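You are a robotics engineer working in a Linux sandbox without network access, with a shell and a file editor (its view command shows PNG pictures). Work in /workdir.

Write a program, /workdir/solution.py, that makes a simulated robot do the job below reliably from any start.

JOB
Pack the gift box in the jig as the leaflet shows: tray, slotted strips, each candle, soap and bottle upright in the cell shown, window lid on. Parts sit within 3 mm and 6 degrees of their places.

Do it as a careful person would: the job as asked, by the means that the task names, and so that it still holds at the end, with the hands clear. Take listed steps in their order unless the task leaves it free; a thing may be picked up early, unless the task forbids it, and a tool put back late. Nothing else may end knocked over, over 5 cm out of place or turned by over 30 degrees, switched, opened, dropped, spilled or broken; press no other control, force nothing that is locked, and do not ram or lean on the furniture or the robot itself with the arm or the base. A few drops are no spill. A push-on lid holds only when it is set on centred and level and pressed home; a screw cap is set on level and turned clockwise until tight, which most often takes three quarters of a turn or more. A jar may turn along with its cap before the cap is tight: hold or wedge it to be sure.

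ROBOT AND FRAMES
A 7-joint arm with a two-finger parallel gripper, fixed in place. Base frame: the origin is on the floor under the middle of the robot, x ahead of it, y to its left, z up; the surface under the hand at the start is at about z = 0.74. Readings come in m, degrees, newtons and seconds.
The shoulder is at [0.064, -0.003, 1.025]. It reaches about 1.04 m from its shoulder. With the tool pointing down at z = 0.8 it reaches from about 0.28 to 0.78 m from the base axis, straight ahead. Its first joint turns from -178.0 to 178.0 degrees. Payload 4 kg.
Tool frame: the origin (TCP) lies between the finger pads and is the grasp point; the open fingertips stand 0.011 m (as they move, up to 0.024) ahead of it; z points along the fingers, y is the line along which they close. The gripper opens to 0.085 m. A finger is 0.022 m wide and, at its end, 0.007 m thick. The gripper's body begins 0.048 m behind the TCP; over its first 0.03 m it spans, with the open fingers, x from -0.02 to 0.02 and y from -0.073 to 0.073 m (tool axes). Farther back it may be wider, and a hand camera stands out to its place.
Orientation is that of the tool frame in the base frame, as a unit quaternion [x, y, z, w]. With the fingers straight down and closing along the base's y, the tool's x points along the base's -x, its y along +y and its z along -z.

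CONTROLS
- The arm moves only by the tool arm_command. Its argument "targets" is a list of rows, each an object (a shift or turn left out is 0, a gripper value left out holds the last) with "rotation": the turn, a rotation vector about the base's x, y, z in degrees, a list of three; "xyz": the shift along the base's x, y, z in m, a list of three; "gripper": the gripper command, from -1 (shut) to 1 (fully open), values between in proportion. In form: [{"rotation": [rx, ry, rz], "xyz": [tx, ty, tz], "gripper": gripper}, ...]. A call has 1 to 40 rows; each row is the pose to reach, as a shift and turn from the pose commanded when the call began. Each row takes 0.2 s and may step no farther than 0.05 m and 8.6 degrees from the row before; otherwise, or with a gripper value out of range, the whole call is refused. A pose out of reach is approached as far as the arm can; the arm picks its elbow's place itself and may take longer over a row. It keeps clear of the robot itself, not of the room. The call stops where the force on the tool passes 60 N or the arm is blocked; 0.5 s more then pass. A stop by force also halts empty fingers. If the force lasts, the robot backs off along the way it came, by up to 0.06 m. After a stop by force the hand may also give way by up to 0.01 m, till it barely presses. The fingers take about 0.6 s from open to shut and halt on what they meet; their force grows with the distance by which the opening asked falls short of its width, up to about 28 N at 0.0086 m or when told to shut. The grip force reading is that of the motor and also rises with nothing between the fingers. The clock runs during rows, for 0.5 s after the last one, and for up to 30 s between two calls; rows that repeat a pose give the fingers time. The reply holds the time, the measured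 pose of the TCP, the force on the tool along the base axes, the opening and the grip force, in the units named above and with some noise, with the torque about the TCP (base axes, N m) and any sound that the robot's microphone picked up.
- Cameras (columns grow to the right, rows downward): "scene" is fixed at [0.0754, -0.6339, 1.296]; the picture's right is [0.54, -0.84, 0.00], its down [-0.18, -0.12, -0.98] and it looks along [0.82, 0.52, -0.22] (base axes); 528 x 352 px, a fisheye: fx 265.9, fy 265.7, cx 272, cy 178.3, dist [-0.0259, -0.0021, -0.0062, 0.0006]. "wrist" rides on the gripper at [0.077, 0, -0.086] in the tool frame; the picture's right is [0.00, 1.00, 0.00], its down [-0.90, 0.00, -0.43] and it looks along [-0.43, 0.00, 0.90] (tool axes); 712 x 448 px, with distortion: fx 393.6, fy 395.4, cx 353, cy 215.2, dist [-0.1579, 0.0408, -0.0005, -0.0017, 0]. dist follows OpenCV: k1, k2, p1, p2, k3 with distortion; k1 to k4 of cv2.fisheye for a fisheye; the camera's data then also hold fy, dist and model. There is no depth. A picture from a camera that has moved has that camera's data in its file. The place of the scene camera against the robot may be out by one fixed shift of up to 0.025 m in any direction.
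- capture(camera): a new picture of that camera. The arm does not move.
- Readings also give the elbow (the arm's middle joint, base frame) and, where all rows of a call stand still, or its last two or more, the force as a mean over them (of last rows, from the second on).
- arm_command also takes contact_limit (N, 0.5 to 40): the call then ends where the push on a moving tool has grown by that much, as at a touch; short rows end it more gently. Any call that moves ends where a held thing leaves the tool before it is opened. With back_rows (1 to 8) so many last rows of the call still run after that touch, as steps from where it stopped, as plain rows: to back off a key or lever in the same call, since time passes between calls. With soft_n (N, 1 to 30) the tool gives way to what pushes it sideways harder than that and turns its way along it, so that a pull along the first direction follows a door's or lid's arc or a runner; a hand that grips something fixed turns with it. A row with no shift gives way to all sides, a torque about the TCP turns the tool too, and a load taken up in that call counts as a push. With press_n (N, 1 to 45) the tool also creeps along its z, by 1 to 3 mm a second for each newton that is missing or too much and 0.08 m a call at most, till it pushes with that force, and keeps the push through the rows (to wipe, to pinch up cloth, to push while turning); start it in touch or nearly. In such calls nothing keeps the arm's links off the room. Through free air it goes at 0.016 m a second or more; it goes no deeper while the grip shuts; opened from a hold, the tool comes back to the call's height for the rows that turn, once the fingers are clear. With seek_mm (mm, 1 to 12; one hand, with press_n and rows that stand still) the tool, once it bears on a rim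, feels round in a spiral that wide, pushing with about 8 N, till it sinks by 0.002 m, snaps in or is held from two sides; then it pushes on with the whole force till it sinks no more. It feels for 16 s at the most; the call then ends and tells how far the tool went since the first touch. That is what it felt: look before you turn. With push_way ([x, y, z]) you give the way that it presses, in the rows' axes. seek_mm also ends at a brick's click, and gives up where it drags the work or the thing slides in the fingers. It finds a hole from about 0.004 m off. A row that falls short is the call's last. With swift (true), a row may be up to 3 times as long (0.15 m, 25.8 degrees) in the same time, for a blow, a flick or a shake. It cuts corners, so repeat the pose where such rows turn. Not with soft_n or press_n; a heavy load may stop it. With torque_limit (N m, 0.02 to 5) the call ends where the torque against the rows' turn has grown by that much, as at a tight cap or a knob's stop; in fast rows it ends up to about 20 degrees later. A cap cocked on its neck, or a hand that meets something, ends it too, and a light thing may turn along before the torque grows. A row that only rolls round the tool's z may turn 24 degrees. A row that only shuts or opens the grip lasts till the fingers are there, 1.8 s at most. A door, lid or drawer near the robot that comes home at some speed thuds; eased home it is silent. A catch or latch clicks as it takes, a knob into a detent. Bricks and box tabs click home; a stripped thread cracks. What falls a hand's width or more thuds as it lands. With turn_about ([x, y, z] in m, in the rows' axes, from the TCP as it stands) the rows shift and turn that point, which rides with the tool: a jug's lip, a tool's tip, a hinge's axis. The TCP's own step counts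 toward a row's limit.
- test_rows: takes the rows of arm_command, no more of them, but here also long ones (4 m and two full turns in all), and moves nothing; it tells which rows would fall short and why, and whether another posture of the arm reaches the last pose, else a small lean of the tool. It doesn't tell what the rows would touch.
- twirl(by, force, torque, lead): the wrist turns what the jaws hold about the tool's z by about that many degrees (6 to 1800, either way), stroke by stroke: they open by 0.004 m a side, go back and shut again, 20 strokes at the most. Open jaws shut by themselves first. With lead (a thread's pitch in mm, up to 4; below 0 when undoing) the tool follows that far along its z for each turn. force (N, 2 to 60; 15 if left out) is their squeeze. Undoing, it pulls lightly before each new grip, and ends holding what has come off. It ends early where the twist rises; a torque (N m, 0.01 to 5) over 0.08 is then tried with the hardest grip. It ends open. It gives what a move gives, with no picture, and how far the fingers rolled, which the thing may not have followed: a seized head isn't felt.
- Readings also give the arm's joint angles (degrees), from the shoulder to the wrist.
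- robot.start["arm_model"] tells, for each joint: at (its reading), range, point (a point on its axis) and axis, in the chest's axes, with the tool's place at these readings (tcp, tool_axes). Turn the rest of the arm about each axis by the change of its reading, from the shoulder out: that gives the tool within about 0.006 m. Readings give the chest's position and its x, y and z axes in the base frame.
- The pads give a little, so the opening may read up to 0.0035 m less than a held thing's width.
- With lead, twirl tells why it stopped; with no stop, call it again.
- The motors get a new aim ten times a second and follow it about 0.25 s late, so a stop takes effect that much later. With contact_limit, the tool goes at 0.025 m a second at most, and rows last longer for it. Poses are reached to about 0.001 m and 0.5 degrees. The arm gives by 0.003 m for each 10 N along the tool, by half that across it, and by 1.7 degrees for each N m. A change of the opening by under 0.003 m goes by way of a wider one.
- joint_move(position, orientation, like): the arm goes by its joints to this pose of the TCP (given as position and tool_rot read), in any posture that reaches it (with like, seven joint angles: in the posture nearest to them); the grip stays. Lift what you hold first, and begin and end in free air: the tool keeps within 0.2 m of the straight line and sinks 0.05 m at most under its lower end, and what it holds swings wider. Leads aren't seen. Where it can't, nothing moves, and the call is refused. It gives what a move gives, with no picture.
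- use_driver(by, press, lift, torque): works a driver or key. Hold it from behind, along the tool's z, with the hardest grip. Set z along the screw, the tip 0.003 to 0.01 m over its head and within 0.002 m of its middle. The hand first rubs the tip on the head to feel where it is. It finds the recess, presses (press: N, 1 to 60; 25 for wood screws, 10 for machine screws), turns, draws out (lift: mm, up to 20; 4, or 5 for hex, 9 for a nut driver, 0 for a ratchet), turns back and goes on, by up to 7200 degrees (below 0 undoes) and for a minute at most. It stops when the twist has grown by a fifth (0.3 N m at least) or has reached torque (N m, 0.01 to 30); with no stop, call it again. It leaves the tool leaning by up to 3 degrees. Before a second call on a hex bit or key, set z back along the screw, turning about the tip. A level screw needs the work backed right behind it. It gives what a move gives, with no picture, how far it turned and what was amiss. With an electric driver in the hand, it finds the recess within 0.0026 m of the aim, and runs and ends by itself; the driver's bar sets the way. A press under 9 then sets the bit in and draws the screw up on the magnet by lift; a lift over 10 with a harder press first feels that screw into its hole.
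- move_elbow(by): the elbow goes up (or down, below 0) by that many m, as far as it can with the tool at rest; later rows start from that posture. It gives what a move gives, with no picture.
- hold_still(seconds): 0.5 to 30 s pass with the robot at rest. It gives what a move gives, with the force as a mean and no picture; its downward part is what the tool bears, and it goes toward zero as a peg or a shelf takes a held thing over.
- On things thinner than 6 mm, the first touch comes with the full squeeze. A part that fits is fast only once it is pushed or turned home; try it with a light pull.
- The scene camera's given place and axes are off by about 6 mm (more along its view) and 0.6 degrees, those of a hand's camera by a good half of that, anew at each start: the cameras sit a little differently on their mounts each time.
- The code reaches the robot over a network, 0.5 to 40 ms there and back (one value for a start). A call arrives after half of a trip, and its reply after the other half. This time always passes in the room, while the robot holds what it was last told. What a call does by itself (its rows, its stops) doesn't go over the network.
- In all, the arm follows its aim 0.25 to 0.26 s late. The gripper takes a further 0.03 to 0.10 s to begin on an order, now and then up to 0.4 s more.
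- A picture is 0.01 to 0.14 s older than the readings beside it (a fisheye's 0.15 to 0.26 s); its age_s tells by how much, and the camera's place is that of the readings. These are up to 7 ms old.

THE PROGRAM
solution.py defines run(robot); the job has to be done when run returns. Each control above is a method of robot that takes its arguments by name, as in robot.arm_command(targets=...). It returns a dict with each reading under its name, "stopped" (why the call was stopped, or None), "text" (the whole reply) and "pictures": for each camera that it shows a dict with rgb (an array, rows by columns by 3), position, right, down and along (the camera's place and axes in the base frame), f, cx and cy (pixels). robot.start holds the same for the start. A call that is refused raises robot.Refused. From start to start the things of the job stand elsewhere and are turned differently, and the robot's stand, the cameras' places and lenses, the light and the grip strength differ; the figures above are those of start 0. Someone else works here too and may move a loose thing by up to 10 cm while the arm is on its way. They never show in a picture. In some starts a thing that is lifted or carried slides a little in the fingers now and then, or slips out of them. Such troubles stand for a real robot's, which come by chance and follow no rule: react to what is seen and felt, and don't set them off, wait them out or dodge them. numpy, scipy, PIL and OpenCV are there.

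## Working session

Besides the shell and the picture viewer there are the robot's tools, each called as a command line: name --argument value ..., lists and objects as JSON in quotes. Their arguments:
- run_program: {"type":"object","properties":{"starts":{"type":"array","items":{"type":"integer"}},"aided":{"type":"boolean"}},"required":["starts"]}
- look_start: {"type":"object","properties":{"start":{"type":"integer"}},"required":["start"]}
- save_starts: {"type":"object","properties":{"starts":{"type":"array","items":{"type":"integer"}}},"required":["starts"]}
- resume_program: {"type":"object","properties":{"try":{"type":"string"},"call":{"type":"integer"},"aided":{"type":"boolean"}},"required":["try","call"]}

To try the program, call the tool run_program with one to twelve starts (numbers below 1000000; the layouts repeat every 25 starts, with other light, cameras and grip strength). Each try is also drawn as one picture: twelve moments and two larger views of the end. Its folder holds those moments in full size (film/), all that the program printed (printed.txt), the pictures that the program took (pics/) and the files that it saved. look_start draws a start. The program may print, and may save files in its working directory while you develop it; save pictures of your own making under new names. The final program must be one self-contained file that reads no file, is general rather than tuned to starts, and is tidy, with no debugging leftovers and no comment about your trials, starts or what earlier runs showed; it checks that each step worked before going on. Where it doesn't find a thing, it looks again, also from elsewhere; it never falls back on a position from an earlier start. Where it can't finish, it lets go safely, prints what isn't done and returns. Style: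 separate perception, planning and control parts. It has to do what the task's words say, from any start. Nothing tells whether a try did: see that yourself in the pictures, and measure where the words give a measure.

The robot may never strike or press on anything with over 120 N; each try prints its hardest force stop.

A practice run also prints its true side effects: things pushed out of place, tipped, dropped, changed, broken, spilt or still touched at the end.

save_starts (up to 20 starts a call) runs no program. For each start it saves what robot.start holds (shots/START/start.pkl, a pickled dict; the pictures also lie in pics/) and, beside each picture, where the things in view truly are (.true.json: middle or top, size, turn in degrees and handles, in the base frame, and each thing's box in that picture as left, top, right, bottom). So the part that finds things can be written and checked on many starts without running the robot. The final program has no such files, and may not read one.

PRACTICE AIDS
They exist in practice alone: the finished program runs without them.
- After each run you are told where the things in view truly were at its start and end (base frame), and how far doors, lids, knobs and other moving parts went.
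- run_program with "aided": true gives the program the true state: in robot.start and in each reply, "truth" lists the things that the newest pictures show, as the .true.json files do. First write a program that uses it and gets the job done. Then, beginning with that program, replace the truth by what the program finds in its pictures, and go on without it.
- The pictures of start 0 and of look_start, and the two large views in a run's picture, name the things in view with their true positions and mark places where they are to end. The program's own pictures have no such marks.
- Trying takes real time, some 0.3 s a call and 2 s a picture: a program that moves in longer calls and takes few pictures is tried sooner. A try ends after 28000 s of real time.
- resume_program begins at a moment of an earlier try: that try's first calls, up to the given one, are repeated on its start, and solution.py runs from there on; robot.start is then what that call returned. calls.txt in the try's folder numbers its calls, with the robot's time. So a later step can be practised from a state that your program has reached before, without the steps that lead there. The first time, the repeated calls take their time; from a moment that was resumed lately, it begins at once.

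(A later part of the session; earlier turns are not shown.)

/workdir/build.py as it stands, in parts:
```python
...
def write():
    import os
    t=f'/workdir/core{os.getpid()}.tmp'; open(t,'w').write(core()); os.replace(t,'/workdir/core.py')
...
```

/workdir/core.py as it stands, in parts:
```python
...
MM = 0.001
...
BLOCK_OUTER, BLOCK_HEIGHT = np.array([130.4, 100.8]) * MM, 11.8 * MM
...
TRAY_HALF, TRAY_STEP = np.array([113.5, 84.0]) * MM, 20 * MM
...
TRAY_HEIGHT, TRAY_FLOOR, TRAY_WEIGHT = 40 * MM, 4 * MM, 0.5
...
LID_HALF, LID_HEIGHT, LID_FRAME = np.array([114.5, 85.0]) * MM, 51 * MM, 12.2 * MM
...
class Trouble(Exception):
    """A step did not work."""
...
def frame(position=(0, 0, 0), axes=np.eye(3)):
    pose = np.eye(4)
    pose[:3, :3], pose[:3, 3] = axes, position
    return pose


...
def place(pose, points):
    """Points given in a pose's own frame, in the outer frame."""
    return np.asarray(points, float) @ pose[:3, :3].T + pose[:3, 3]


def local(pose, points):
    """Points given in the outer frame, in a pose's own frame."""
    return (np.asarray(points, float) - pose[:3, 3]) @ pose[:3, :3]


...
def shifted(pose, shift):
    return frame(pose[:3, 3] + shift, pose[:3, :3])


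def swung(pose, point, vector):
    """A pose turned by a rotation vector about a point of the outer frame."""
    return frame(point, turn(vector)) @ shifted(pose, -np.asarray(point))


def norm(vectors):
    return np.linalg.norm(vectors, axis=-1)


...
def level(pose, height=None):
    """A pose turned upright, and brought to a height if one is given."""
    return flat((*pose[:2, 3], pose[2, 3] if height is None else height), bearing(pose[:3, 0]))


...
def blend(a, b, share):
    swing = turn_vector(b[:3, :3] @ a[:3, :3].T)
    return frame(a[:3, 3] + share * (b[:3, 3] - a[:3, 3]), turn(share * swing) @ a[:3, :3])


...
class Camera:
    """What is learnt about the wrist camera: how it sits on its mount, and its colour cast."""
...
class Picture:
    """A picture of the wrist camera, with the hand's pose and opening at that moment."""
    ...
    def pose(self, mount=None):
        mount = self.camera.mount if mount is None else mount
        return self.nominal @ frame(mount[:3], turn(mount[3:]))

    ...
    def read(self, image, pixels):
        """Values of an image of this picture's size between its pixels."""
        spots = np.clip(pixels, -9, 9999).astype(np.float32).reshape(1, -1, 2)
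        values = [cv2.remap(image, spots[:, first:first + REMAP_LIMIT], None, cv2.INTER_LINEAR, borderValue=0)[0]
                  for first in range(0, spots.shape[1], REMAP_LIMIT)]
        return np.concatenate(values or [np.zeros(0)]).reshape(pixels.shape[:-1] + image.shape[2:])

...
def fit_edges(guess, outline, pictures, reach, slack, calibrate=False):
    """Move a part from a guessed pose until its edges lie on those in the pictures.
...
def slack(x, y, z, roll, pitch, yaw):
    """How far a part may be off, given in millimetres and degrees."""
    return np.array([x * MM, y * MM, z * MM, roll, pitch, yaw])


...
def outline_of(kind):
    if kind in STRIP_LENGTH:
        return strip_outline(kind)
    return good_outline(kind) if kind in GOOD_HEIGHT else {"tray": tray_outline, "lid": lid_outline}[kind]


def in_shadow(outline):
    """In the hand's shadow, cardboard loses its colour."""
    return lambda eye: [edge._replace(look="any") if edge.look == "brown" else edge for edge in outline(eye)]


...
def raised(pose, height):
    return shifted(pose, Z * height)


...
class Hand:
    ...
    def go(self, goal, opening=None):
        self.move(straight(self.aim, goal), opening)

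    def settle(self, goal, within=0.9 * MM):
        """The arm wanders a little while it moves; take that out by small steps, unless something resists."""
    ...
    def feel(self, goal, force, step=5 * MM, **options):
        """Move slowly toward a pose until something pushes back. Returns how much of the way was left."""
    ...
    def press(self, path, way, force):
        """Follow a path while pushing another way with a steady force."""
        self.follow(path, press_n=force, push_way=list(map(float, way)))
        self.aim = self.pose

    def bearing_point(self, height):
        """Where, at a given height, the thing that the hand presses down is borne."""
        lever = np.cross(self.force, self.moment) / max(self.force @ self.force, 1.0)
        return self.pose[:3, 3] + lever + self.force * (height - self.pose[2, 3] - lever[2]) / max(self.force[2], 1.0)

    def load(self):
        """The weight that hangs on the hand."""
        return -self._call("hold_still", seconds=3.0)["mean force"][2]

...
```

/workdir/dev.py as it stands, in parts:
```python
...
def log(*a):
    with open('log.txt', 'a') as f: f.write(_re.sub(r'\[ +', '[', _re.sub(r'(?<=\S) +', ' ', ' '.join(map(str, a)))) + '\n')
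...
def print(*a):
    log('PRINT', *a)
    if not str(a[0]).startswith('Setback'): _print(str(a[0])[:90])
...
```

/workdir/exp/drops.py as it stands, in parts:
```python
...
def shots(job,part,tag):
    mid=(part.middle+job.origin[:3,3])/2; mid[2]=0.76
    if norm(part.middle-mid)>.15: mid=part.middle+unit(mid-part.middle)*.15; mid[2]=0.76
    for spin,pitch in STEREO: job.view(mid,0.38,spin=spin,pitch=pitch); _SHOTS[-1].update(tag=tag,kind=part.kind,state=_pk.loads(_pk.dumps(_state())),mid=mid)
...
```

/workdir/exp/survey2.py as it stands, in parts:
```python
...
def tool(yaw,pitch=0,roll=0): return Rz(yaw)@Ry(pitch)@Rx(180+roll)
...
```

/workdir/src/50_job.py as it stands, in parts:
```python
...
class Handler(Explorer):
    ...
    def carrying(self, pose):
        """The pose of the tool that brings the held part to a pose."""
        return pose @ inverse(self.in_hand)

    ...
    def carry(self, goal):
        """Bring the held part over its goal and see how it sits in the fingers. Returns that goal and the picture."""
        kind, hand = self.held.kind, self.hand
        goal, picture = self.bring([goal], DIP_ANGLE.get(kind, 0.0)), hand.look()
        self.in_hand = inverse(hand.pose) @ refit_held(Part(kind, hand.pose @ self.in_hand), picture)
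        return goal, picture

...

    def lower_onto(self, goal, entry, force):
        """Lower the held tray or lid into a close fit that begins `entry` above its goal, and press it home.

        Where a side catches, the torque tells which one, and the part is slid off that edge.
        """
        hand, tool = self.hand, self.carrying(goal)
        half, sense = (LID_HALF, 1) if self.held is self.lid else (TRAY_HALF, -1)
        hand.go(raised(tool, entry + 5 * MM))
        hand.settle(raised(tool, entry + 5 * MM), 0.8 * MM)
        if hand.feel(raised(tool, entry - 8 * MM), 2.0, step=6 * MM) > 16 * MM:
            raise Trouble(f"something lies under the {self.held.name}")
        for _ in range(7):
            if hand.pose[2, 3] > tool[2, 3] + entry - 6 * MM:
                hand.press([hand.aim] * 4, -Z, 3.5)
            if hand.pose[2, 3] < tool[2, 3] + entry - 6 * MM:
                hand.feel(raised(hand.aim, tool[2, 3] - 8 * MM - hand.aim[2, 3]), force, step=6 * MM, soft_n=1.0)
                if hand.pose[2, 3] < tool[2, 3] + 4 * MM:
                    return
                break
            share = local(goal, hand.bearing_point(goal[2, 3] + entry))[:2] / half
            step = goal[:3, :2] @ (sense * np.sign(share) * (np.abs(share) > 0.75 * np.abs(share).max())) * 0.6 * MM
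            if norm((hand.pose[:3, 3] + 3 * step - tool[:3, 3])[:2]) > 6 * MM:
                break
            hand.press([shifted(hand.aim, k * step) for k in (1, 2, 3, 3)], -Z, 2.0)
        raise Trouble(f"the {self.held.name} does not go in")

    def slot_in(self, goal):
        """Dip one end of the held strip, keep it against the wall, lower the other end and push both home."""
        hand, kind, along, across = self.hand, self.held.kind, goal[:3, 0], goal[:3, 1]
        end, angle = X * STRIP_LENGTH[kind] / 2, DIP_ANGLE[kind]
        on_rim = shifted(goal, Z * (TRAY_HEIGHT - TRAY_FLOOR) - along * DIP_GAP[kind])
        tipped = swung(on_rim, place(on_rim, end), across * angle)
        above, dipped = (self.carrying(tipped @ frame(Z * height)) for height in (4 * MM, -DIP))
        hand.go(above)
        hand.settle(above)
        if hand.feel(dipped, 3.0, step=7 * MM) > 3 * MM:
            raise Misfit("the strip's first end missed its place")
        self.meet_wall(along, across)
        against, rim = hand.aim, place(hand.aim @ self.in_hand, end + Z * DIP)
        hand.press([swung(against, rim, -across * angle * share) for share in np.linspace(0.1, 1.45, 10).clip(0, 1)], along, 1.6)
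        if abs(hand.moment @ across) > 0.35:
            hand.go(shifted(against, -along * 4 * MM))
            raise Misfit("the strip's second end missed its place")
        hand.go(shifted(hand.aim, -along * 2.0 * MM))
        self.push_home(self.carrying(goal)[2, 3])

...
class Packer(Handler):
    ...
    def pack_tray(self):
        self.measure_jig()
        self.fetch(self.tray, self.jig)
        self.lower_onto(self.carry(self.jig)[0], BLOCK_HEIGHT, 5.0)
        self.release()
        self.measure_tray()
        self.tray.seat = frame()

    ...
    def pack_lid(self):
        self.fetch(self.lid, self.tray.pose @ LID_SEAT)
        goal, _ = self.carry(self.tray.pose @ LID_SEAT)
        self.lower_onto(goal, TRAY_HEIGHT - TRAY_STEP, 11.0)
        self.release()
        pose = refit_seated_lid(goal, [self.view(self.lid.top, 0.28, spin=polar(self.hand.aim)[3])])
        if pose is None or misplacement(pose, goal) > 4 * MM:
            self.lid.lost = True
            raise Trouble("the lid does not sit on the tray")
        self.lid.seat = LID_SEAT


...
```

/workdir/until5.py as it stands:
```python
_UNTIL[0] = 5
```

```bash
cd /workdir && cat > t43.py <<'E'
import pickle,glob,numpy as np
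from core import *
out=[]
for d in sorted(glob.glob('runs/0[3-6]*_start*')):
    try: S=pickle.load(open(d+'/shots.pkl','rb'))
    except Exception: continue
    for i,p in enumerate(S):
        for f in p.get('fits',[]):
            if f[3]=='refit_held' and f[0] in('tray','lid'):
                t=[x for x in (p['truth'] or []) if f[0] in x['name']]
                q=dict(p); q['src']=(d,i); q['kind']=f[0]; q['guess']=f[1]; q['old']=f[2]; q['true']=t[0] if t else None
                q.pop('state',None); out.append(q)
pickle.dump(out,open('exp/held.pkl','wb'))
from collections import Counter
print(Counter((q['kind'],None if q['true'] is None else q['true']['tilt']) for q in out))
E
python3 t43.py; cat pl.py; grep -n "^def scan_edges" -A22 src/10_picture.py; grep -n "^def fit_edges" -A50 src/10_picture.py; grep -n "^def slack" -A5 src/*.py; grep -n "^def best_fit" -A8 src/*.py
```

```text
Counter({('lid', None): 41, ('tray', 0): 33, ('tray', None): 22, ('tray', 1): 10, ('tray', 3): 3, ('tray', 2): 2, ('tray', 4): 1, ('tray', 5): 1})
import json, cv2, numpy as np, glob, core
from core import *
def data(f):
    j=json.load(open(f[:-4]+'.json')); j=dict(j); j['rgb']=cv2.imread(f)[...,::-1].copy(); return j
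def pics(d): return sorted(glob.glob(d+'/pics/*_wrist.png'))
def picture(f,cam,opening=0.085):
    d=data(f); d0=data(f.rsplit('/',1)[0]+'/000_wrist.png')
    tic=inverse(frame(LENS, np.diag([-1.,1,-1]).T@camera_pose(d0)[:3,:3])) if 0 else None
    ax=np.column_stack([[0,1,0],[-0.9,0,-0.43],[-0.43,0,0.9]]); u,_,v=np.linalg.svd(ax)
    T=camera_pose(d)@inverse(frame(LENS,u@v))
    return Picture(d,cam,T,opening)
241:def scan_edges(*arguments):
242-    """Poses at their best shifts, the best first."""
243-    return [pose for _, pose in sorted(rank_edges(*arguments), key=lambda rank: -rank[0])]
244-
245-
246-def lattice(half, step, heights=(0.0,)):
247-    ticks = np.arange(-round(half / step), round(half / step) + 1) * step
248-    return np.array(list(product(ticks, ticks, heights)))
249-
250-
251-def match_edges(picture, pose, edges, reach):
252-    """Search across projected edges for those in the picture.
253-
254-    Returns the part's points in sight, the pixels found, their normals and which were found.
255-    """
256-    results = []
257-    for look, own, points, pixels, normal in project_edges(picture, pose, edges):
258-        shown = picture.shows(pixels[:, None] + normal[:, None] * [[-2], [2]]).all(axis=1)
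259-        if not shown.any():
260-            continue
261-        own, points, pixels, normal = (a[shown] for a in (own, points, pixels, normal))
262-        tangent = normal[:, ::-1] * (1, -1)
263-        span = np.maximum(reach * picture.focal[0] / norm(points - picture.eye), 1.5)
292:def fit_edges(guess, outline, pictures, reach, slack, calibrate=False):
293-    """Move a part from a guessed pose until its edges lie on those in the pictures.
294-
295-    `outline(eye)` gives the edges that an eye in the part's frame sees, `reach` is how far off
296-    they may be, and `slack` how far the part may shift along and turn about its own axes.
297-    With `calibrate`, the camera's seat on its mount is fitted along with the part.
298-    """
299-    camera = pictures[0].camera
300-    slack = np.concatenate([slack, MOUNT_SLACK if calibrate else []])
301-    state = np.concatenate([np.zeros(6), camera.mount if calibrate else []]) / slack
302-    reaches = [reach * 0.6 ** k for k in range(12) if reach * 0.6 ** k > 1.2 * MM] + [1.2 * MM, 1.0 * MM]
303-    support, count = 0.0, 0
304-    for reach in reaches:
305-        pose = nudged(guess, state * slack)
306-        matches = [(p, match_edges(p, pose, outline(local(pose, p.eye)), reach)) for p in pictures]
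307-        matches = [(p, found) for p, found in matches if found]
308-        if not matches:
309-            return Fit(pose, 0.0, 0)
310-
311-        def misses(values):
312-            values = values * slack
313-            moved, mount = nudged(guess, values), values[6:] if calibrate else None
314-            return np.concatenate([np.sum((p.project(place(moved, own), mount) - pixels) * normal, axis=1)[found]
315-                                   for p, (own, pixels, normal, found) in matches])
316-
317-        pixel = np.mean([norm(pose[:3, 3] - p.eye) / p.focal[0] for p, _ in matches])
318-        scale = max(0.4, 0.25 * reach / pixel)
319-        miss = misses(state)
320-        jacobian = np.column_stack([(misses(state + 1e-3 * step) - miss) / 1e-3 for step in np.eye(len(state))])
321-        change = np.zeros(len(state))
322-        for _ in range(6):
323-            weight = 1 / (1 + ((miss + jacobian @ change) / scale) ** 2) / (2.5 * scale) ** 2
324-            stiffness = jacobian.T @ (jacobian * weight[:, None]) + np.eye(len(state))
325-            change = -np.linalg.solve(stiffness, jacobian.T @ (weight * miss) + state)
326-        state = state + change
327-        if calibrate:
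328-            camera.mount = (state * slack)[6:]
329-        count = int(np.sum(np.abs(misses(state)) < max(1.0, 0.55 * MM / pixel)))
330-        support = count / sum(len(found[0]) for _, found in matches)
331-    return Fit(nudged(guess, state * slack), support, count)
332-
333-
334-def slack(x, y, z, roll, pitch, yaw):
335-    """How far a part may be off, given in millimetres and degrees."""
336-    return np.array([x * MM, y * MM, z * MM, roll, pitch, yaw])
337-
338-
339-# ======================================================================================
340-# Perception: searching the bench for a shape
341-# ======================================================================================
342-
src/10_picture.py:334:def slack(x, y, z, roll, pitch, yaw):
src/10_picture.py-335-    """How far a part may be off, given in millimetres and degrees."""
src/10_picture.py-336-    return np.array([x * MM, y * MM, z * MM, roll, pitch, yaw])
src/10_picture.py-337-
src/10_picture.py-338-
src/10_picture.py-339-# ======================================================================================
src/20_things.py:83:def best_fit(fits, support=0.5, count=30):
src/20_things.py-84-    return max((fit for fit in fits if fit.support > support and fit.count > count), key=lambda fit: fit.count, default=None)
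src/20_things.py-85-
src/20_things.py-86-
src/20_things.py-87-def strip_outline(kind, buried=0.0):
src/20_things.py-88-    """Edges of a strip whose lowest `buried` is hidden."""
src/20_things.py-89-    half = np.array([STRIP_LENGTH[kind], STRIP_THICKNESS]) / 2
src/20_things.py-90-
src/20_things.py-91-    def outline(eye):
```

```bash
cd /workdir && grep -n "^def grips" -A75 src/30_planning.py | head -130; grep -n "^def tray_outline" -A22 src/20_things.py;  grep -n "^def lid_outline" -A22 src/20_things.py; grep -n "^def in_shadow" -A8 src/*.py
```

```text
237:def grips(kind):
238-    """The grips with which a part can be put into its place."""
239-    top = Z * HEIGHT[kind]
240-    if kind == "tray":
241-        middle, width = (RIM_OUTER + RIM_INNER) / 2, RIM_OUTER - RIM_INNER
242-        spots = [((RIM_OUTER[0] - OVERHANG, side * middle[1], 0), 0, width[1], 0.0) for side in (-1, 1)]
243-        spots += [((side * middle[0], RIM_OUTER[1] - OVERHANG, 0), 90, width[0], 1.5) for side in (-1, 1)]
244-        spots += [((CELL / 2, side * middle[1], 0), 0, width[1], 2.5) for side in (-1, 1)]
245-        return [Grip(pinch(top + spot, heading, pitch, 18 * MM, w), w, 0.022, 0.016, cost + abs(pitch) / 15)
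246-                for spot, heading, w, cost in spots for pitch in range(-30, 31, 10)]
247-    if kind in STRIP_LENGTH:
248-        spot, width = top + X * (STRIP_LENGTH[kind] / 2 - OVERHANG), STRIP_THICKNESS
249-        deep = [Grip(pinch(spot, 0, pitch, depth * MM, width), width, opening * MM, 0.014, cost + abs(pitch) / 10)
250-                for depth, opening, cost in ((21, 18, 0), (17, 14, 1), (14, 13, 2.5)) for pitch in range(-30, 21, 5)]
251-        return deep + [edge_grip(spot[0], *way) for way in product((0, -10, -20, 10), (-18, -25, -35, 18, 25, 35))]
252-    if kind == "lid":
253-        return [bow_grip(0, pitch, 0.045) for pitch in range(-30, 31, 10)]
254-    width = 2 * (CAP_RADIUS if kind == "bottle" else GOOD_RADIUS)
255-    depth = min(15 * MM, HEIGHT[kind] + TRAY_FLOOR - TRAY_HEIGHT - 2 * MM)
256-    return [Grip(pinch(top, 0, pitch, depth, width), width, width + 0.018, width + 0.008, abs(pitch + 3) / 15)
257-            for pitch in (0, -10, 10, -20, 20, -30, 30, -45, 45)]
258-
259-
260-def bow_grip(skew, pitch, opening):
261-    width = 2 * BOW_HALF[1]
262-    tool = pinch(Z * (LID_HEIGHT + BOW_HEIGHT), skew, pitch, BOW_HEIGHT - 2 * MM, width)
263-    return Grip(tool, width, opening, opening, abs(skew) / 10 + abs(pitch) / 15)
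264-
265-
266-def edge_grip(x, pitch, lift):
267-    """A pinch of a strip's top edge, which the lower finger may first raise by an angle like the page of a book."""
268-    angle = np.radians(lift)
269-    opening = max(0.016, 0.012 + 2 * STRIP_HEIGHT * abs(np.sin(angle)))
270-    return Grip(pinch(np.array([x, 0, STRIP_HEIGHT]), 0, pitch, 12 * MM, STRIP_THICKNESS), STRIP_THICKNESS, opening, 0.014,
271-                3 + abs(x) / 0.05 + abs(pitch) / 10 + (lift / 15) ** 2,
272-                lift=frame(axes=turn(X * lift)) @ frame(Z * STRIP_HEIGHT * (np.cos(angle) - 1)))
273-
274-
275-def width_grip(x, heading, pitch, margin):
276-    """A grip across a strip that lies flat."""
277-    face = frame((x, STRIP_THICKNESS / 2, STRIP_HEIGHT / 2), np.column_stack([X, -Z, Y]))
278-    width, cost = STRIP_HEIGHT, abs(x) / 0.05 + abs(pitch) / 5 + 0.012 / margin
279-    return Grip(face @ pinch(0 * Z, heading, pitch, 1.0 * MM, width), width, width + margin, width + 0.01, cost, deeper=7 * MM)
280-
281-
282-def side_grip(kind, height, slant, margin):
283-    """A grip across a good at some height, with the fingers slanted against its axis; 0 is from its top."""
284-    width = 2 * (CAP_RADIUS if kind == "bottle" and height > CAP_FOOT else GOOD_RADIUS)
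285-    tool = frame(Z * height, turn(Y * slant)) @ pinch(0 * Z, 0, 0, 9 * MM, width)
286-    return Grip(tool, width, width + margin, width + 0.012, abs(height - 0.026) / 0.02 + 0.018 / margin)
287-
288-
289-def makeshift_grips(kind):
290-    """Further grips, which are only good for moving a part to where it can be taken properly."""
291-    if kind == "lid":
292-        return [bow_grip(skew, pitch, 0.045 + abs(skew) * 0.8 * MM) for skew in range(-50, 51, 10) for pitch in range(-55, 1, 5)]
293-    if kind in STRIP_LENGTH:
294-        spots = (0, -CELL, CELL)
295-        return ([edge_grip(*way) for way in product(spots, (0, -20, 20), (0, -18, 18, -25, 25, -35, 35))]
296-                + [width_grip(*way) for way in product(spots, (0, 180), (0, -15, 15), (0.014, 0.007))])
297-    if kind in GOOD_HEIGHT:
298-        heights = (0.012, 0.024, 0.052) if kind == "bottle" else (0.012, 0.026, 0.042)
299-        slants = (-150, -125, -95, -70, -50, -25, 25, 50, 70, 95, 125, 150)
300-        return [side_grip(kind, *way) for way in product(heights, slants, (0.018, 0.008))]
301-    return []
302-
303-
304-def ledge(yaw, reach, height):
305-    """The pose of a strip that lies flat on an edge of a box, with its top edge jutting out."""
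306-    foot = (reach + LEDGE_OVERHANG - STRIP_HEIGHT, 0, STRIP_THICKNESS / 2)
307-    return flat(Z * height, yaw) @ frame(foot, np.column_stack([Y, Z, X]))
308-
309-
310-def resting_places(kind, pad, tray, lid):
311-    """Poses in which a part may be put down for a while: on the pad, and for a flat strip on the tray or the lid."""
312-    if kind in STRIP_LENGTH:
64:def tray_outline(eye):
65-    return tray_silhouette(eye) + tray_rim(eye)
66-
67-
68-def refine_tray(guess, pictures, reach):
69-    """The silhouette guides best on the bench, and the rim on the jig, which is brown too."""
70-    roughs = [fit_edges(guess, outline, pictures, reach, slack(10, 10, 5, 3, 3, 4)) for outline in (tray_silhouette, tray_rim)]
71-    return max((fit_edges(rough.pose, tray_outline, pictures, 1.5 * MM, slack(3, 3, 3, 2, 2, 2)) for rough in roughs),
72-               key=lambda fit: fit.count)
73-
74-
75-def find_tray(pictures, near, within):
76-    grid = ground_grid(near, within + 0.15, TABLE_HEIGHT + MAT_THICKNESS + TRAY_HEIGHT, 5 * MM)
77-    layers = [(evidence(pictures, "kraft", grid), slab(RIM_OUTER, 0.2, 0.02))]
78-    fits = [refine_tray(shifted(pose, -TRAY_HEIGHT * Z), pictures, 12 * MM)
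79-            for score, pose in search(layers, grid, 0.17, np.arange(0, 180, 3), keep=2) if score > 0.35]
80-    return best_fit(fits)
81-
82-
83-def best_fit(fits, support=0.5, count=30):
84-    return max((fit for fit in fits if fit.support > support and fit.count > count), key=lambda fit: fit.count, default=None)
85-
86-
130:def lid_outline(eye):
131-    edges = lid_silhouette(eye) + rectangle(LID_HALF - LID_FRAME, LID_HEIGHT, "bright", inward=True)
132-    edges += [edge for edge in rectangle(LID_HALF, LID_HEIGHT, "bright") if (eye - edge.points[0]) @ edge.outward[0] > 0]
133-    edges = [some(edge, np.abs(edge.points[:, 0]) > RIBBON_HALF + 3 * MM) for edge in edges]
134-    for across, along in product((-1, 1), (-1, 1)):
135-        start = np.array([across * RIBBON_HALF, along * 0.025, LID_HEIGHT])
136-        edges.append(line(start, start + along * 0.055 * Y, across * X, "ribbon"))
137-    return edges
138-
139-
140-def refine_lid(guess, pictures, reach):
141-    rough = fit_edges(guess, lid_silhouette, pictures, reach, slack(10, 10, 5, 3, 3, 4))
142-    return fit_edges(rough.pose, lid_outline, pictures, 2.5 * MM, slack(3, 3, 3, 2, 2, 2))
143-
144-
145-def find_lid(pictures, near, within):
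146-    def ribbon(x, y):
147-        return (outside(x, y, (RIBBON_HALF, LID_HALF[1])) < 0).astype(int)
148-
149-    grid = ground_grid(near, within + 0.15, TABLE_HEIGHT + PAD_THICKNESS + LID_HEIGHT, 4 * MM)
150-    layers = [(evidence(pictures, "kraft", grid, strict=False), slab(LID_HALF, LID_FRAME, 0.02)),
151-              (evidence(pictures, "ribbon", grid, strict=False), ribbon)]
152-    fits = [refine_lid(shifted(pose, -LID_HEIGHT * Z), pictures, 12 * MM)
src/27_parts.py:11:def in_shadow(outline):
src/27_parts.py-12-    """In the hand's shadow, cardboard loses its colour."""
src/27_parts.py-13-    return lambda eye: [edge._replace(look="any") if edge.look == "brown" else edge for edge in outline(eye)]
src/27_parts.py-14-
src/27_parts.py-15-
src/27_parts.py-16-def refit(part, pictures):
src/27_parts.py-17-    """The pose of a part that rests near where it was last seen, or None if it is not there."""
src/27_parts.py-18-    if part.kind in GOOD_HEIGHT:
src/27_parts.py-19-        fits = [refine_good(part.kind, part.pose, pictures, slack(5, 5, 1 if tilt(part.pose) < 50 else 5, 2, 2, 0.01))]
```

```bash
cd /workdir && sed -n 205,240p src/10_picture.py; grep -n "^def swung" -A5 src/*.py; cat ld.py | head -20; cat > t44.py <<'E'
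import pickle,numpy as np,sys,time
from core import *
Q=pickle.load(open('exp/held.pkl','rb'))
def pic(q):
    cam=Camera(); cam.mount=q['mount']
    return Picture(q,cam,frame(q['tp'],q['tR']),q['w'])
if __name__=='__main__':
  for q in Q:
    if q['kind']!='tray' or q['true'] is None: continue
    if q['true']['tilt']==0 and np.random.rand()>0.25: continue
    p=pic(q); o=in_shadow(outline_of('tray')); tool=p.tool; g=q['guess']
    row=[]
    for a in range(-8,9):
        f=fit_edges(swung(g,tool[:3,3],tool[:3,1]*a),o,[p],1.5*MM,slack(2,0.3,0.3,0.2,0.2,0.5)); row.append(f.count)
    print(q['src'][0][5:],q['src'][1],'tilt',q['true']['tilt'],'dz %.1f'%(1000*(q['true']['centre'][2]-place(g,(0,0,.02))[2])),row)
E
python3 t44.py
```

```text
            for other in boxes[:index] + boxes[index + 1:]:
                edge = some(edge, ~crosses(other, eye, edge.points, beyond=True))
            edges.append(edge)
    return edges


def project_edges(picture, pose, edges):
    """For each look, the edge points in the part's and the base frame, their pixels and outward normals."""
    for look in sorted({edge.look for edge in edges if len(edge.points)}):
        own, along, outward = (np.concatenate([edge[k] for edge in edges if edge.look == look]) for k in range(3))
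        points = place(pose, np.array([own, own + along * 1e-4, own + outward * 1e-4]))
        pixels, ahead, beside = picture.project(points)
        normal = unit(ahead - pixels)[:, ::-1] * (1, -1)
        normal *= np.sign(np.sum((beside - pixels) * normal, axis=1))[:, None]
        yield look, own, points[0], pixels, normal


def rank_edges(poses, shifts, outline, pictures, width=2 * MM):
    """Try each pose at each shift; returns each at its best shift, with its score."""
    ranked = []
    for pose in poses:
        score = np.zeros(len(shifts))
        for picture in pictures:
            for look, _, points, _, normal in project_edges(picture, pose, outline(local(pose, picture.eye))):
                centre = points.mean(axis=0)
                pixels = picture.project(points) + (picture.project(centre + shifts) - picture.project(centre))[:, None]
                step = normal * max(2.0, width * picture.focal[0] / norm(centre - picture.eye))
                image = picture.colour(look) if look in COLOURS else picture.logs
                fall = picture.read(image, pixels - step) - picture.read(image, pixels + step)
                if look not in COLOURS:
                    fall = np.clip((fall.mean(axis=-1) if look == "bright" else norm(fall) / np.sqrt(3)) / 0.35, -1, 1)
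                score += np.sum((fall - 0.3) * picture.shows(pixels), axis=1)
        ranked.append((score.max(), shifted(pose, shifts[score.argmax()])))
    return ranked


src/00_head.py:131:def swung(pose, point, vector):
src/00_head.py-132-    """A pose turned by a rotation vector about a point of the outer frame."""
src/00_head.py-133-    return frame(point, turn(vector)) @ shifted(pose, -np.asarray(point))
src/00_head.py-134-
src/00_head.py-135-
src/00_head.py-136-def norm(vectors):
import pickle, cv2, numpy as np, glob
from mont import mont
def rdir(run,start=None):
    return glob.glob(f'/workdir/runs/{run:03d}_start'+('*' if start is None else str(start)))[0]
def load(run,start=None): 
    return pickle.load(open(rdir(run,start)+'/shots.pkl','rb'))
def bgr(s): return np.ascontiguousarray(s['rgb'][...,::-1])
def lab(im,t):
    im=im.copy(); cv2.putText(im,str(t),(5,22),0,0.7,(0,255,255),2); return im
030_start4 16 tilt 2 dz 1.9 [38, 38, 33, 47, 51, 32, 46, 50, 29, 33, 29, 37, 28, 37, 31, 38, 40]
031_start10 18 tilt 0 dz -0.4 [44, 38, 39, 45, 40, 28, 38, 49, 53, 25, 35, 42, 41, 29, 41, 28, 31]
031_start11 16 tilt 0 dz -0.5 [35, 23, 22, 32, 43, 34, 43, 33, 39, 19, 21, 27, 25, 18, 17, 24, 23]
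032_start16 16 tilt 1 dz -0.3 [48, 41, 28, 40, 32, 41, 45, 39, 48, 41, 25, 32, 32, 23, 37, 27, 30]
032_start17 31 tilt 1 dz 0.5 [40, 28, 32, 34, 37, 27, 44, 34, 40, 20, 21, 27, 21, 23, 32, 34, 27]
032_start17 40 tilt 1 dz 0.3 [46, 33, 36, 38, 28, 28, 42, 29, 44, 31, 25, 23, 26, 23, 32, 26, 31]
032_start6 30 tilt 0 dz 0.2 [25, 28, 28, 28, 21, 25, 23, 40, 49, 32, 30, 28, 27, 17, 12, 19, 21]
032_start8 31 tilt 1 dz 0.3 [45, 36, 38, 35, 37, 43, 44, 34, 45, 28, 37, 29, 34, 35, 39, 31, 30]
049_start109 16 tilt 1 dz -0.6 [43, 35, 41, 30, 33, 25, 41, 38, 44, 25, 33, 25, 30, 26, 36, 22, 29]
049_start112 16 tilt 1 dz -0.4 [50, 41, 36, 38, 40, 29, 45, 43, 55, 40, 35, 30, 29, 36, 31, 39, 32]
049_start116 16 tilt 0 dz -1.3 [44, 35, 34, 33, 33, 23, 32, 34, 40, 25, 26, 38, 32, 41, 36, 30, 26]
050_start119 16 tilt 4 dz -4.2 [66, 62, 53, 52, 36, 57, 56, 55, 56, 57, 60, 30, 28, 33, 40, 29, 22]
050_start119 25 tilt 2 dz 1.2 [42, 32, 49, 54, 41, 49, 34, 57, 41, 34, 55, 43, 39, 28, 32, 29, 26]
050_start121 16 tilt 3 dz -1.4 [40, 42, 37, 37, 50, 36, 30, 40, 31, 45, 50, 48, 27, 24, 21, 28, 24]
050_start121 25 tilt 0 dz 1.1 [47, 46, 41, 43, 47, 36, 31, 48, 44, 30, 28, 29, 29, 30, 25, 23, 33]
050_start123 16 tilt 0 dz 2.7 [35, 37, 32, 32, 28, 30, 30, 47, 47, 39, 47, 38, 50, 46, 37, 29, 40]
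053_start118 16 tilt 1 dz 0.7 [43, 25, 31, 30, 29, 32, 42, 35, 35, 18, 24, 21, 18, 22, 22, 24, 24]
053_start120 16 tilt 1 dz -0.9 [46, 35, 43, 37, 29, 35, 47, 31, 47, 36, 27, 25, 30, 26, 32, 31, 38]
053_start129 16 tilt 1 dz 1.7 [43, 43, 42, 37, 50, 41, 51, 44, 52, 40, 35, 30, 37, 38, 33, 35, 41]
066_start150 16 tilt 3 dz -4.9 [39, 37, 45, 45, 52, 49, 37, 41, 49, 39, 37, 31, 40, 41, 36, 40, 34]
066_start150 25 tilt 3 dz -3.3 [37, 35, 37, 41, 52, 52, 34, 52, 57, 36, 32, 34, 38, 38, 34, 34, 32]
066_start150 34 tilt 0 dz 0.5 [42, 32, 38, 46, 39, 49, 44, 53, 38, 29, 36, 38, 32, 38, 36, 30, 24]
066_start159 16 tilt 1 dz -0.3 [32, 34, 32, 34, 40, 33, 30, 34, 45, 39, 36, 31, 25, 31, 27, 20, 24]
066_start161 16 tilt 5 dz -4.7 [34, 31, 20, 26, 37, 42, 44, 29, 43, 45, 45, 27, 31, 45, 40, 43, 39]
```

```bash
cd /workdir && cat > t45.py <<'E'
import glob,re
for d in sorted(glob.glob('runs/0[4-6]*_start*')):
    try: L=open(d+'/log.txt').read().split('\n')
    except Exception: continue
    kind=None; seq=[]
    def flush(end):
        if sum('press' in s for s in seq)>1: print(d[5:],kind,end); [print('    ',s) for s in seq]
    for l in L:
        if l.startswith('TAKE'): kind=l.split()[1]
        m=re.match(r'#\d+ t\d+ \S*lower_onto>(press|feel)\S* .*? p(\[.*?\]) F(\[.*?\]) M(\[.*?\])',l)
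        if m: seq.append(' '.join(m.groups()))
        elif seq and 'lower_onto' not in l.split('|')[0]:
            flush(l[:30] if 'TROUBLE' in l else 'ok'); seq=[]
E
python3 t45.py > exp/low.txt; grep -v '^    ' exp/low.txt | awk '{print $2,$3}' | sort | uniq -c; awk '/^0/{p=($2=="tray" && $3=="ok")} p' exp/low.txt | head -70
```

```text
     14 lid ok
      5 tray TROUBLE
      1 tray ok
062_start132 tray ok
     feel [39.8 79.3 55.7] [0.3 0.3 0. ] [0.01 -0.09 -0.04]
     press [40.7 79.3 53.1] [1.8 0.1 -1.8] [-0.05 -0.26 -0.08]
     press [41.8 78.8 52.3] [0.5 -0.8 -0.3] [0. -0.02 0.01]
     press [41.7 79.2 46.1] [-0.7 -1.1 -0.7] [0.05 0.09 0.02]
     feel [41.7 79.4 46.1] [0.3 -0.2 -0.1] [0.02 -0.06 0.02]
```

```bash
cd /workdir && awk '/^0/{p=($2=="tray" && $3!="ok" && $1 !~ /066/)} p' exp/low.txt | cut -c1-90 | head -40;  awk '/^0/{p=($2=="lid")} p' exp/low.txt | cut -c1-90 | head -90
```

```text
050_start119 tray TROUBLE the tray does not go i
     feel [-38.6 -79.7 59.8] [0.5 -0.1 -0.5] [-0.04 -0.04 0.01]
     press [-38.6 -79.1 58.2] [1.7 0.3 -2.7] [0.01 -0.36 0. ]
     press [-38.4 -77.8 58.2] [0.2 -1.3 -1.4] [0.01 -0.3 0.11]
     press [-38.8 -77.8 57.4] [1.3 -1.5 -3. ] [0.01 -0.4 0.13]
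     press [-39.7 -77.2 58.1] [0. -2.8 -3.3] [-0.01 -0.27 0.19]
     press [-40. -77.1 57.8] [-0.8 -4.4 -3.4] [0. -0.31 0.2 ]
     press [-40.3 -76.6 58.2] [-1.3 -7. -3. ] [0.01 -0.25 0.32]
     press [-40.5 -76.6 58.1] [1.1 -6. -3.5] [-0.02 -0.25 0.31]
     press [-41.3 -75.3 58.2] [0.9 -5.6 -1.5] [0.01 -0.15 0.31]
     press [-41.3 -75.3 58.2] [0.9 -6.2 -3.2] [-0.05 -0.2 0.3 ]
050_start121 tray TROUBLE the tray does not go i
     feel [39.1 -79.4 55.5] [-0.6 0.5 -0.5] [-0.04 -0.06 -0.07]
     press [39.4 -79.7 54.3] [1.1 1.6 -1.3] [-0.05 -0.33 -0.02]
     press [41.2 -79.6 54.1] [-0.8 1.6 -1.6] [-0.05 -0.31 -0.04]
     feel [41.1 -79.7 53.9] [-1.4 0.8 -0.1] [-0.03 0.04 0.03]
047_start100 lid ok
     feel [2. 2.2 116.3] [0.1 0.2 -1.1] [0.12 0.04 -0.05]
     press [1.7 1.8 112. ] [-0.2 -0.2 0.4] [0.04 0.05 -0.05]
     press [1.7 2.9 109.4] [-0.9 -1.2 0.2] [0.17 0.1 -0.21]
     feel [1.9 1.9 95.6] [-0.4 -1.5 -1.3] [0.04 -0.05 -0.16]
047_start102 lid ok
     feel [-0.5 1.6 118.5] [-0.4 0.1 0.4] [0.04 -0.03 0.03]
     press [-0.7 1.7 116.7] [0.5 -0.9 -3.3] [0.02 -0.33 0.04]
     press [1.9 1.6 115.6] [0.3 -0.4 0.1] [-0.01 0.01 0.02]
     press [1.6 1.3 109.1] [0.6 0.2 0.4] [0.02 -0.03 -0.02]
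     feel [1.7 1.7 96.3] [1. -1.4 -9.1] [0.19 -0.1 0.07]
     feel [1.7 1.8 96.3] [0.7 -1.2 -0.2] [0.01 0.07 -0.02]
047_start104 lid ok
     feel [1.6 1.6 117.9] [0.4 -0.1 0.2] [0.03 0.04 -0.01]
     press [2. 1.3 116.5] [-1. -0.1 -1.4] [0.1 0.32 -0.07]
     press [-0.6 1.1 115.4] [0.4 0.1 0.7] [-0.04 -0. -0.02]
     press [-0.5 1.1 109.9] [-0.1 -0.9 0.4] [-0.01 -0. 0.01]
     feel [-0.4 1. 95.7] [-0.6 -0.3 -0.3] [-0.06 0.04 0.03]
049_start112 lid ok
     feel [1.7 0.9 118.4] [0.3 -0.6 0.2] [0. 0.01 -0.02]
     press [2. 0.7 113.5] [0.1 -0.5 0.4] [0.01 0.04 -0.02]
     press [2.1 2.2 110.4] [0.4 -1.4 0.2] [0.12 -0.04 0.2 ]
     feel [1.9 1.8 96.1] [1.1 -5.5 -8.6] [0.18 -0.03 0.18]
     feel [1.9 1.7 96.3] [0.6 -0.1 -1.1] [0.23 0.01 0.06]
049_start113 lid ok
     feel [-0.5 0.6 117.8] [-0.2 0.2 -0.5] [0.04 0.01 0.02]
     press [-1.1 0.8 116. ] [0.8 0.1 -2.3] [0.01 -0.34 0.05]
     press [1.5 0.8 115.1] [-0.6 -0.5 0.6] [-0.01 0.01 -0.03]
     press [1.6 1.2 108.7] [0.2 1.5 0.8] [0.01 -0.01 -0.04]
     feel [1.7 1. 96. ] [-0.9 -1.7 -7.2] [0.11 0.28 -0.01]
     feel [0.6 0.5 96.8] [-1.1 -1.9 -0.6] [0.02 0.12 0.1 ]
049_start114 lid ok
     feel [1.6 1. 117.3] [-0.5 -0.5 -0.2] [-0. -0. 0.01]
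     press [2.2 1.5 115.4] [-0.5 -1. -2.5] [-0.12 -0.23 0.09]
     press [2. -1. 114.1] [-0.5 -1.5 0.9] [0.07 0.05 0.19]
     press [2. -0.5 107.5] [-0.8 -1. 0.5] [0.1 0. 0.09]
     feel [1.5 -0.6 95.3] [-1.3 0.6 -9.4] [-0.29 0.08 0.11]
     feel [1.8 -0.9 95.4] [-3.1 0.8 -1.2] [0.06 0.36 0.15]
049_start115 lid ok
     feel [-0.1 2.1 119. ] [0.3 0.1 -0. ] [0.02 -0.01 0. ]
     press [0.2 2.1 117.7] [-0.4 1.3 -2.4] [0.17 0.02 0.04]
     press [0.3 0. 116.6] [-0.2 0.4 0.3] [-0.01 -0.02 0.01]
     press [0.8 -0.2 109.7] [-1. -0.2 0.2] [0.02 -0.04 -0.02]
     feel [0.6 -0.1 96.4] [-0.6 -2.5 -7.7] [0.06 0.15 0.09]
     feel [0.1 -0.2 96.4] [-1.4 -0.6 -1.5] [0.02 0.09 -0.01]
050_start119 lid ok
     feel [0.6 -1.2 117. ] [-0.2 -0.4 0.2] [-0. 0.01 -0.01]
     press [1. -0.8 113.3] [0.4 0.9 -0.3] [-0.02 -0.02 -0.08]
     press [2.3 -0.9 111. ] [1.3 0.9 -0.3] [-0.16 0.11 -0.05]
     press [2.2 -1.1 107. ] [1.4 2.6 -0.4] [-0.18 0.1 -0.03]
     feel [2.1 -1. 94.7] [1.8 1.6 -0.7] [-0. 0.11 -0.02]
050_start121 lid ok
     feel [-2.8 0.6 116.9] [-0.4 -0.3 -1.5] [0.1 -0.23 0.01]
     press [-3.3 0.3 116.2] [0.9 1.1 -2.7] [0.04 -0.28 0.02]
     press [-0.3 0.7 115.7] [-0.6 0.1 0.3] [0. 0.03 0.03]
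     press [-0.7 0.9 109.5] [0.2 0.3 1.2] [0.01 0.02 0. ]
     feel [-1. 1. 95.9] [-0.6 -0.4 -0.5] [0.09 0.04 0.1 ]
050_start122 lid ok
     feel [2. 0.5 119.4] [-0.6 -0.5 0.9] [-0.06 -0.01 -0.03]
     press [2.3 1.6 113.5] [-0.3 0.3 -0.2] [-0.03 0.02 -0.02]
     press [2.7 -0.2 110.6] [0.3 2.5 0.1] [-0.23 -0.05 -0.12]
     feel [3.1 0.5 97.2] [1.4 1.3 -10.4] [0.12 -0.17 0. ]
     feel [3.1 0.5 97.3] [1. 0.5 -2.8] [-0.32 -0.14 -0.05]
053_start128 lid ok
     feel [-3.9 0.7 116.5] [-0.9 0.5 1. ] [0.04 0.04 0.03]
     press [-4.3 0.9 114.3] [-0.1 0.7 -3.1] [0.02 0.29 0.03]
     press [-2.4 1.1 113.6] [-0.1 0.4 0.4] [0.03 -0.01 -0.02]
     press [-2.3 1.4 108.1] [0.4 0.2 -0.1] [0.02 -0.02 0.02]
     feel [-1.7 1.4 94.9] [-1.1 -0.6 -0.2] [-0.01 -0.01 -0.02]
062_start1095 lid ok
     feel [5.5 2.5 120.4] [0. 0.8 0.4] [-0.01 -0.01 0. ]
     press [6.4 2.6 118.6] [1.4 -0.5 -3.1] [0.3 -0.01 0.15]
     press [6.4 0.3 118.8] [-1.1 0.6 -0.4] [0. -0.03 -0.02]
     press [6.4 0.7 113.1] [-0. 0.8 0.7] [-0.01 0.02 -0.01]
     feel [6.7 0.7 97.9] [0.3 -0.2 -1.1] [-0. -0. -0.06]
062_start1132 lid ok
     feel [-0.5 0.9 116.1] [-1.4 -0.8 -0.4] [-0.04 0. 0.01]
     press [-1.6 1.7 113.5] [-0.1 0.3 -2.3] [0.23 -0.3 -0. ]
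     press [0.5 -0. 111. ] [-0.3 0.8 -0.2] [-0.07 0.02 -0.09]
     feel [0.5 -0. 95.1] [0.2 -0.6 0.8] [0.03 -0.01 0.02]
062_start136 lid ok
     feel [4.5 1.5 120.7] [-0.6 -0.3 -0.4] [0.01 0.01 -0.04]
     press [4.5 1.8 115. ] [0.2 0. 0.7] [-0.03 -0.03 -0.01]
     press [6.3 2. 112.3] [0.1 0. 0.5] [0.01 0.04 0.02]
     feel [6.1 1.9 98.3] [1.1 -0.3 -0.7] [0.11 0.16 -0.03]
```

```bash
cd /workdir && python3 - <<'E'
p='src/50_job.py'; s=open(p).read()
a=s.index('    def lower_onto(self'); b=s.index('    def slot_in(self')
new='''    def lower_onto(self, goal, entry):
        """Lower the held tray or lid into a close fit that begins `entry` above its goal, and press it home.

        A tray that no slide frees hangs askew in the fingers, with one end on the jig's floor; pressing sets it level.
        """
        hand, tool = self.hand, self.carrying(goal)
        hand.go(raised(tool, entry + 5 * MM))
        hand.settle(raised(tool, entry + 5 * MM), 0.8 * MM)
        if hand.feel(raised(tool, entry - 8 * MM), 2.0, step=6 * MM) > 16 * MM:
            raise Trouble(f"something lies under the {self.held.name}")
        if not self.slide_in(goal, entry):
            if self.held is self.lid:
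                raise Trouble("the lid does not go over the rim")
            middle = raised(tool, hand.aim[2, 3] - tool[2, 3])
            hand.press([blend(hand.aim, middle, share) for share in (0.3, 0.6, 1, 1)], -Z, 2.0)
        hand.feel(raised(hand.aim, tool[2, 3] - 8 * MM - hand.aim[2, 3]), 11.0, step=6 * MM, soft_n=1.0)
        if hand.pose[2, 3] > tool[2, 3] + 4 * MM:
            raise Trouble(f"the {self.held.name} does not go home")

    def slide_in(self, goal, entry):
        """Where a side catches, the torque tells which one, and the part is slid off that edge. Returns whether it sank."""
        hand, tool = self.hand, self.carrying(goal)
        half, sense, slides = (LID_HALF, 1, 6) if self.held is self.lid else (TRAY_HALF, -1, 2)
        for slides_left in range(slides, -1, -1):
            if hand.pose[2, 3] > tool[2, 3] + entry - 6 * MM:
                hand.press([hand.aim] * 4, -Z, 3.5)
            if hand.pose[2, 3] < tool[2, 3] + entry - 6 * MM:
                return True
            share = local(goal, hand.bearing_point(goal[2, 3] + entry))[:2] / half
            step = goal[:3, :2] @ (sense * np.sign(share) * (np.abs(share) > 0.75 * np.abs(share).max())) * 0.6 * MM
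            if not slides_left or norm((hand.pose[:3, 3] + 3 * step - tool[:3, 3])[:2]) > 6 * MM:
                return False
            hand.press([shifted(hand.aim, k * step) for k in (1, 2, 3, 3)], -Z, 2.0)

'''
s=s[:a]+new+s[b:]
s=s.replace("self.lower_onto(self.carry(self.jig)[0], BLOCK_HEIGHT, 5.0)","self.lower_onto(self.carry(self.jig)[0], BLOCK_HEIGHT)")
s=s.replace("self.lower_onto(goal, TRAY_HEIGHT - TRAY_STEP, 11.0)","self.lower_onto(goal, TRAY_HEIGHT - TRAY_STEP)")
open(p,'w').write(s)
E
grep -n "lower_onto" src/*.py fault.py; python3 build.py dev.py until5.py
```

```text
src/50_job.py:361:    def lower_onto(self, goal, entry):
src/50_job.py:552:        self.lower_onto(self.carry(self.jig)[0], BLOCK_HEIGHT)
src/50_job.py:664:        self.lower_onto(goal, TRAY_HEIGHT - TRAY_STEP)
```

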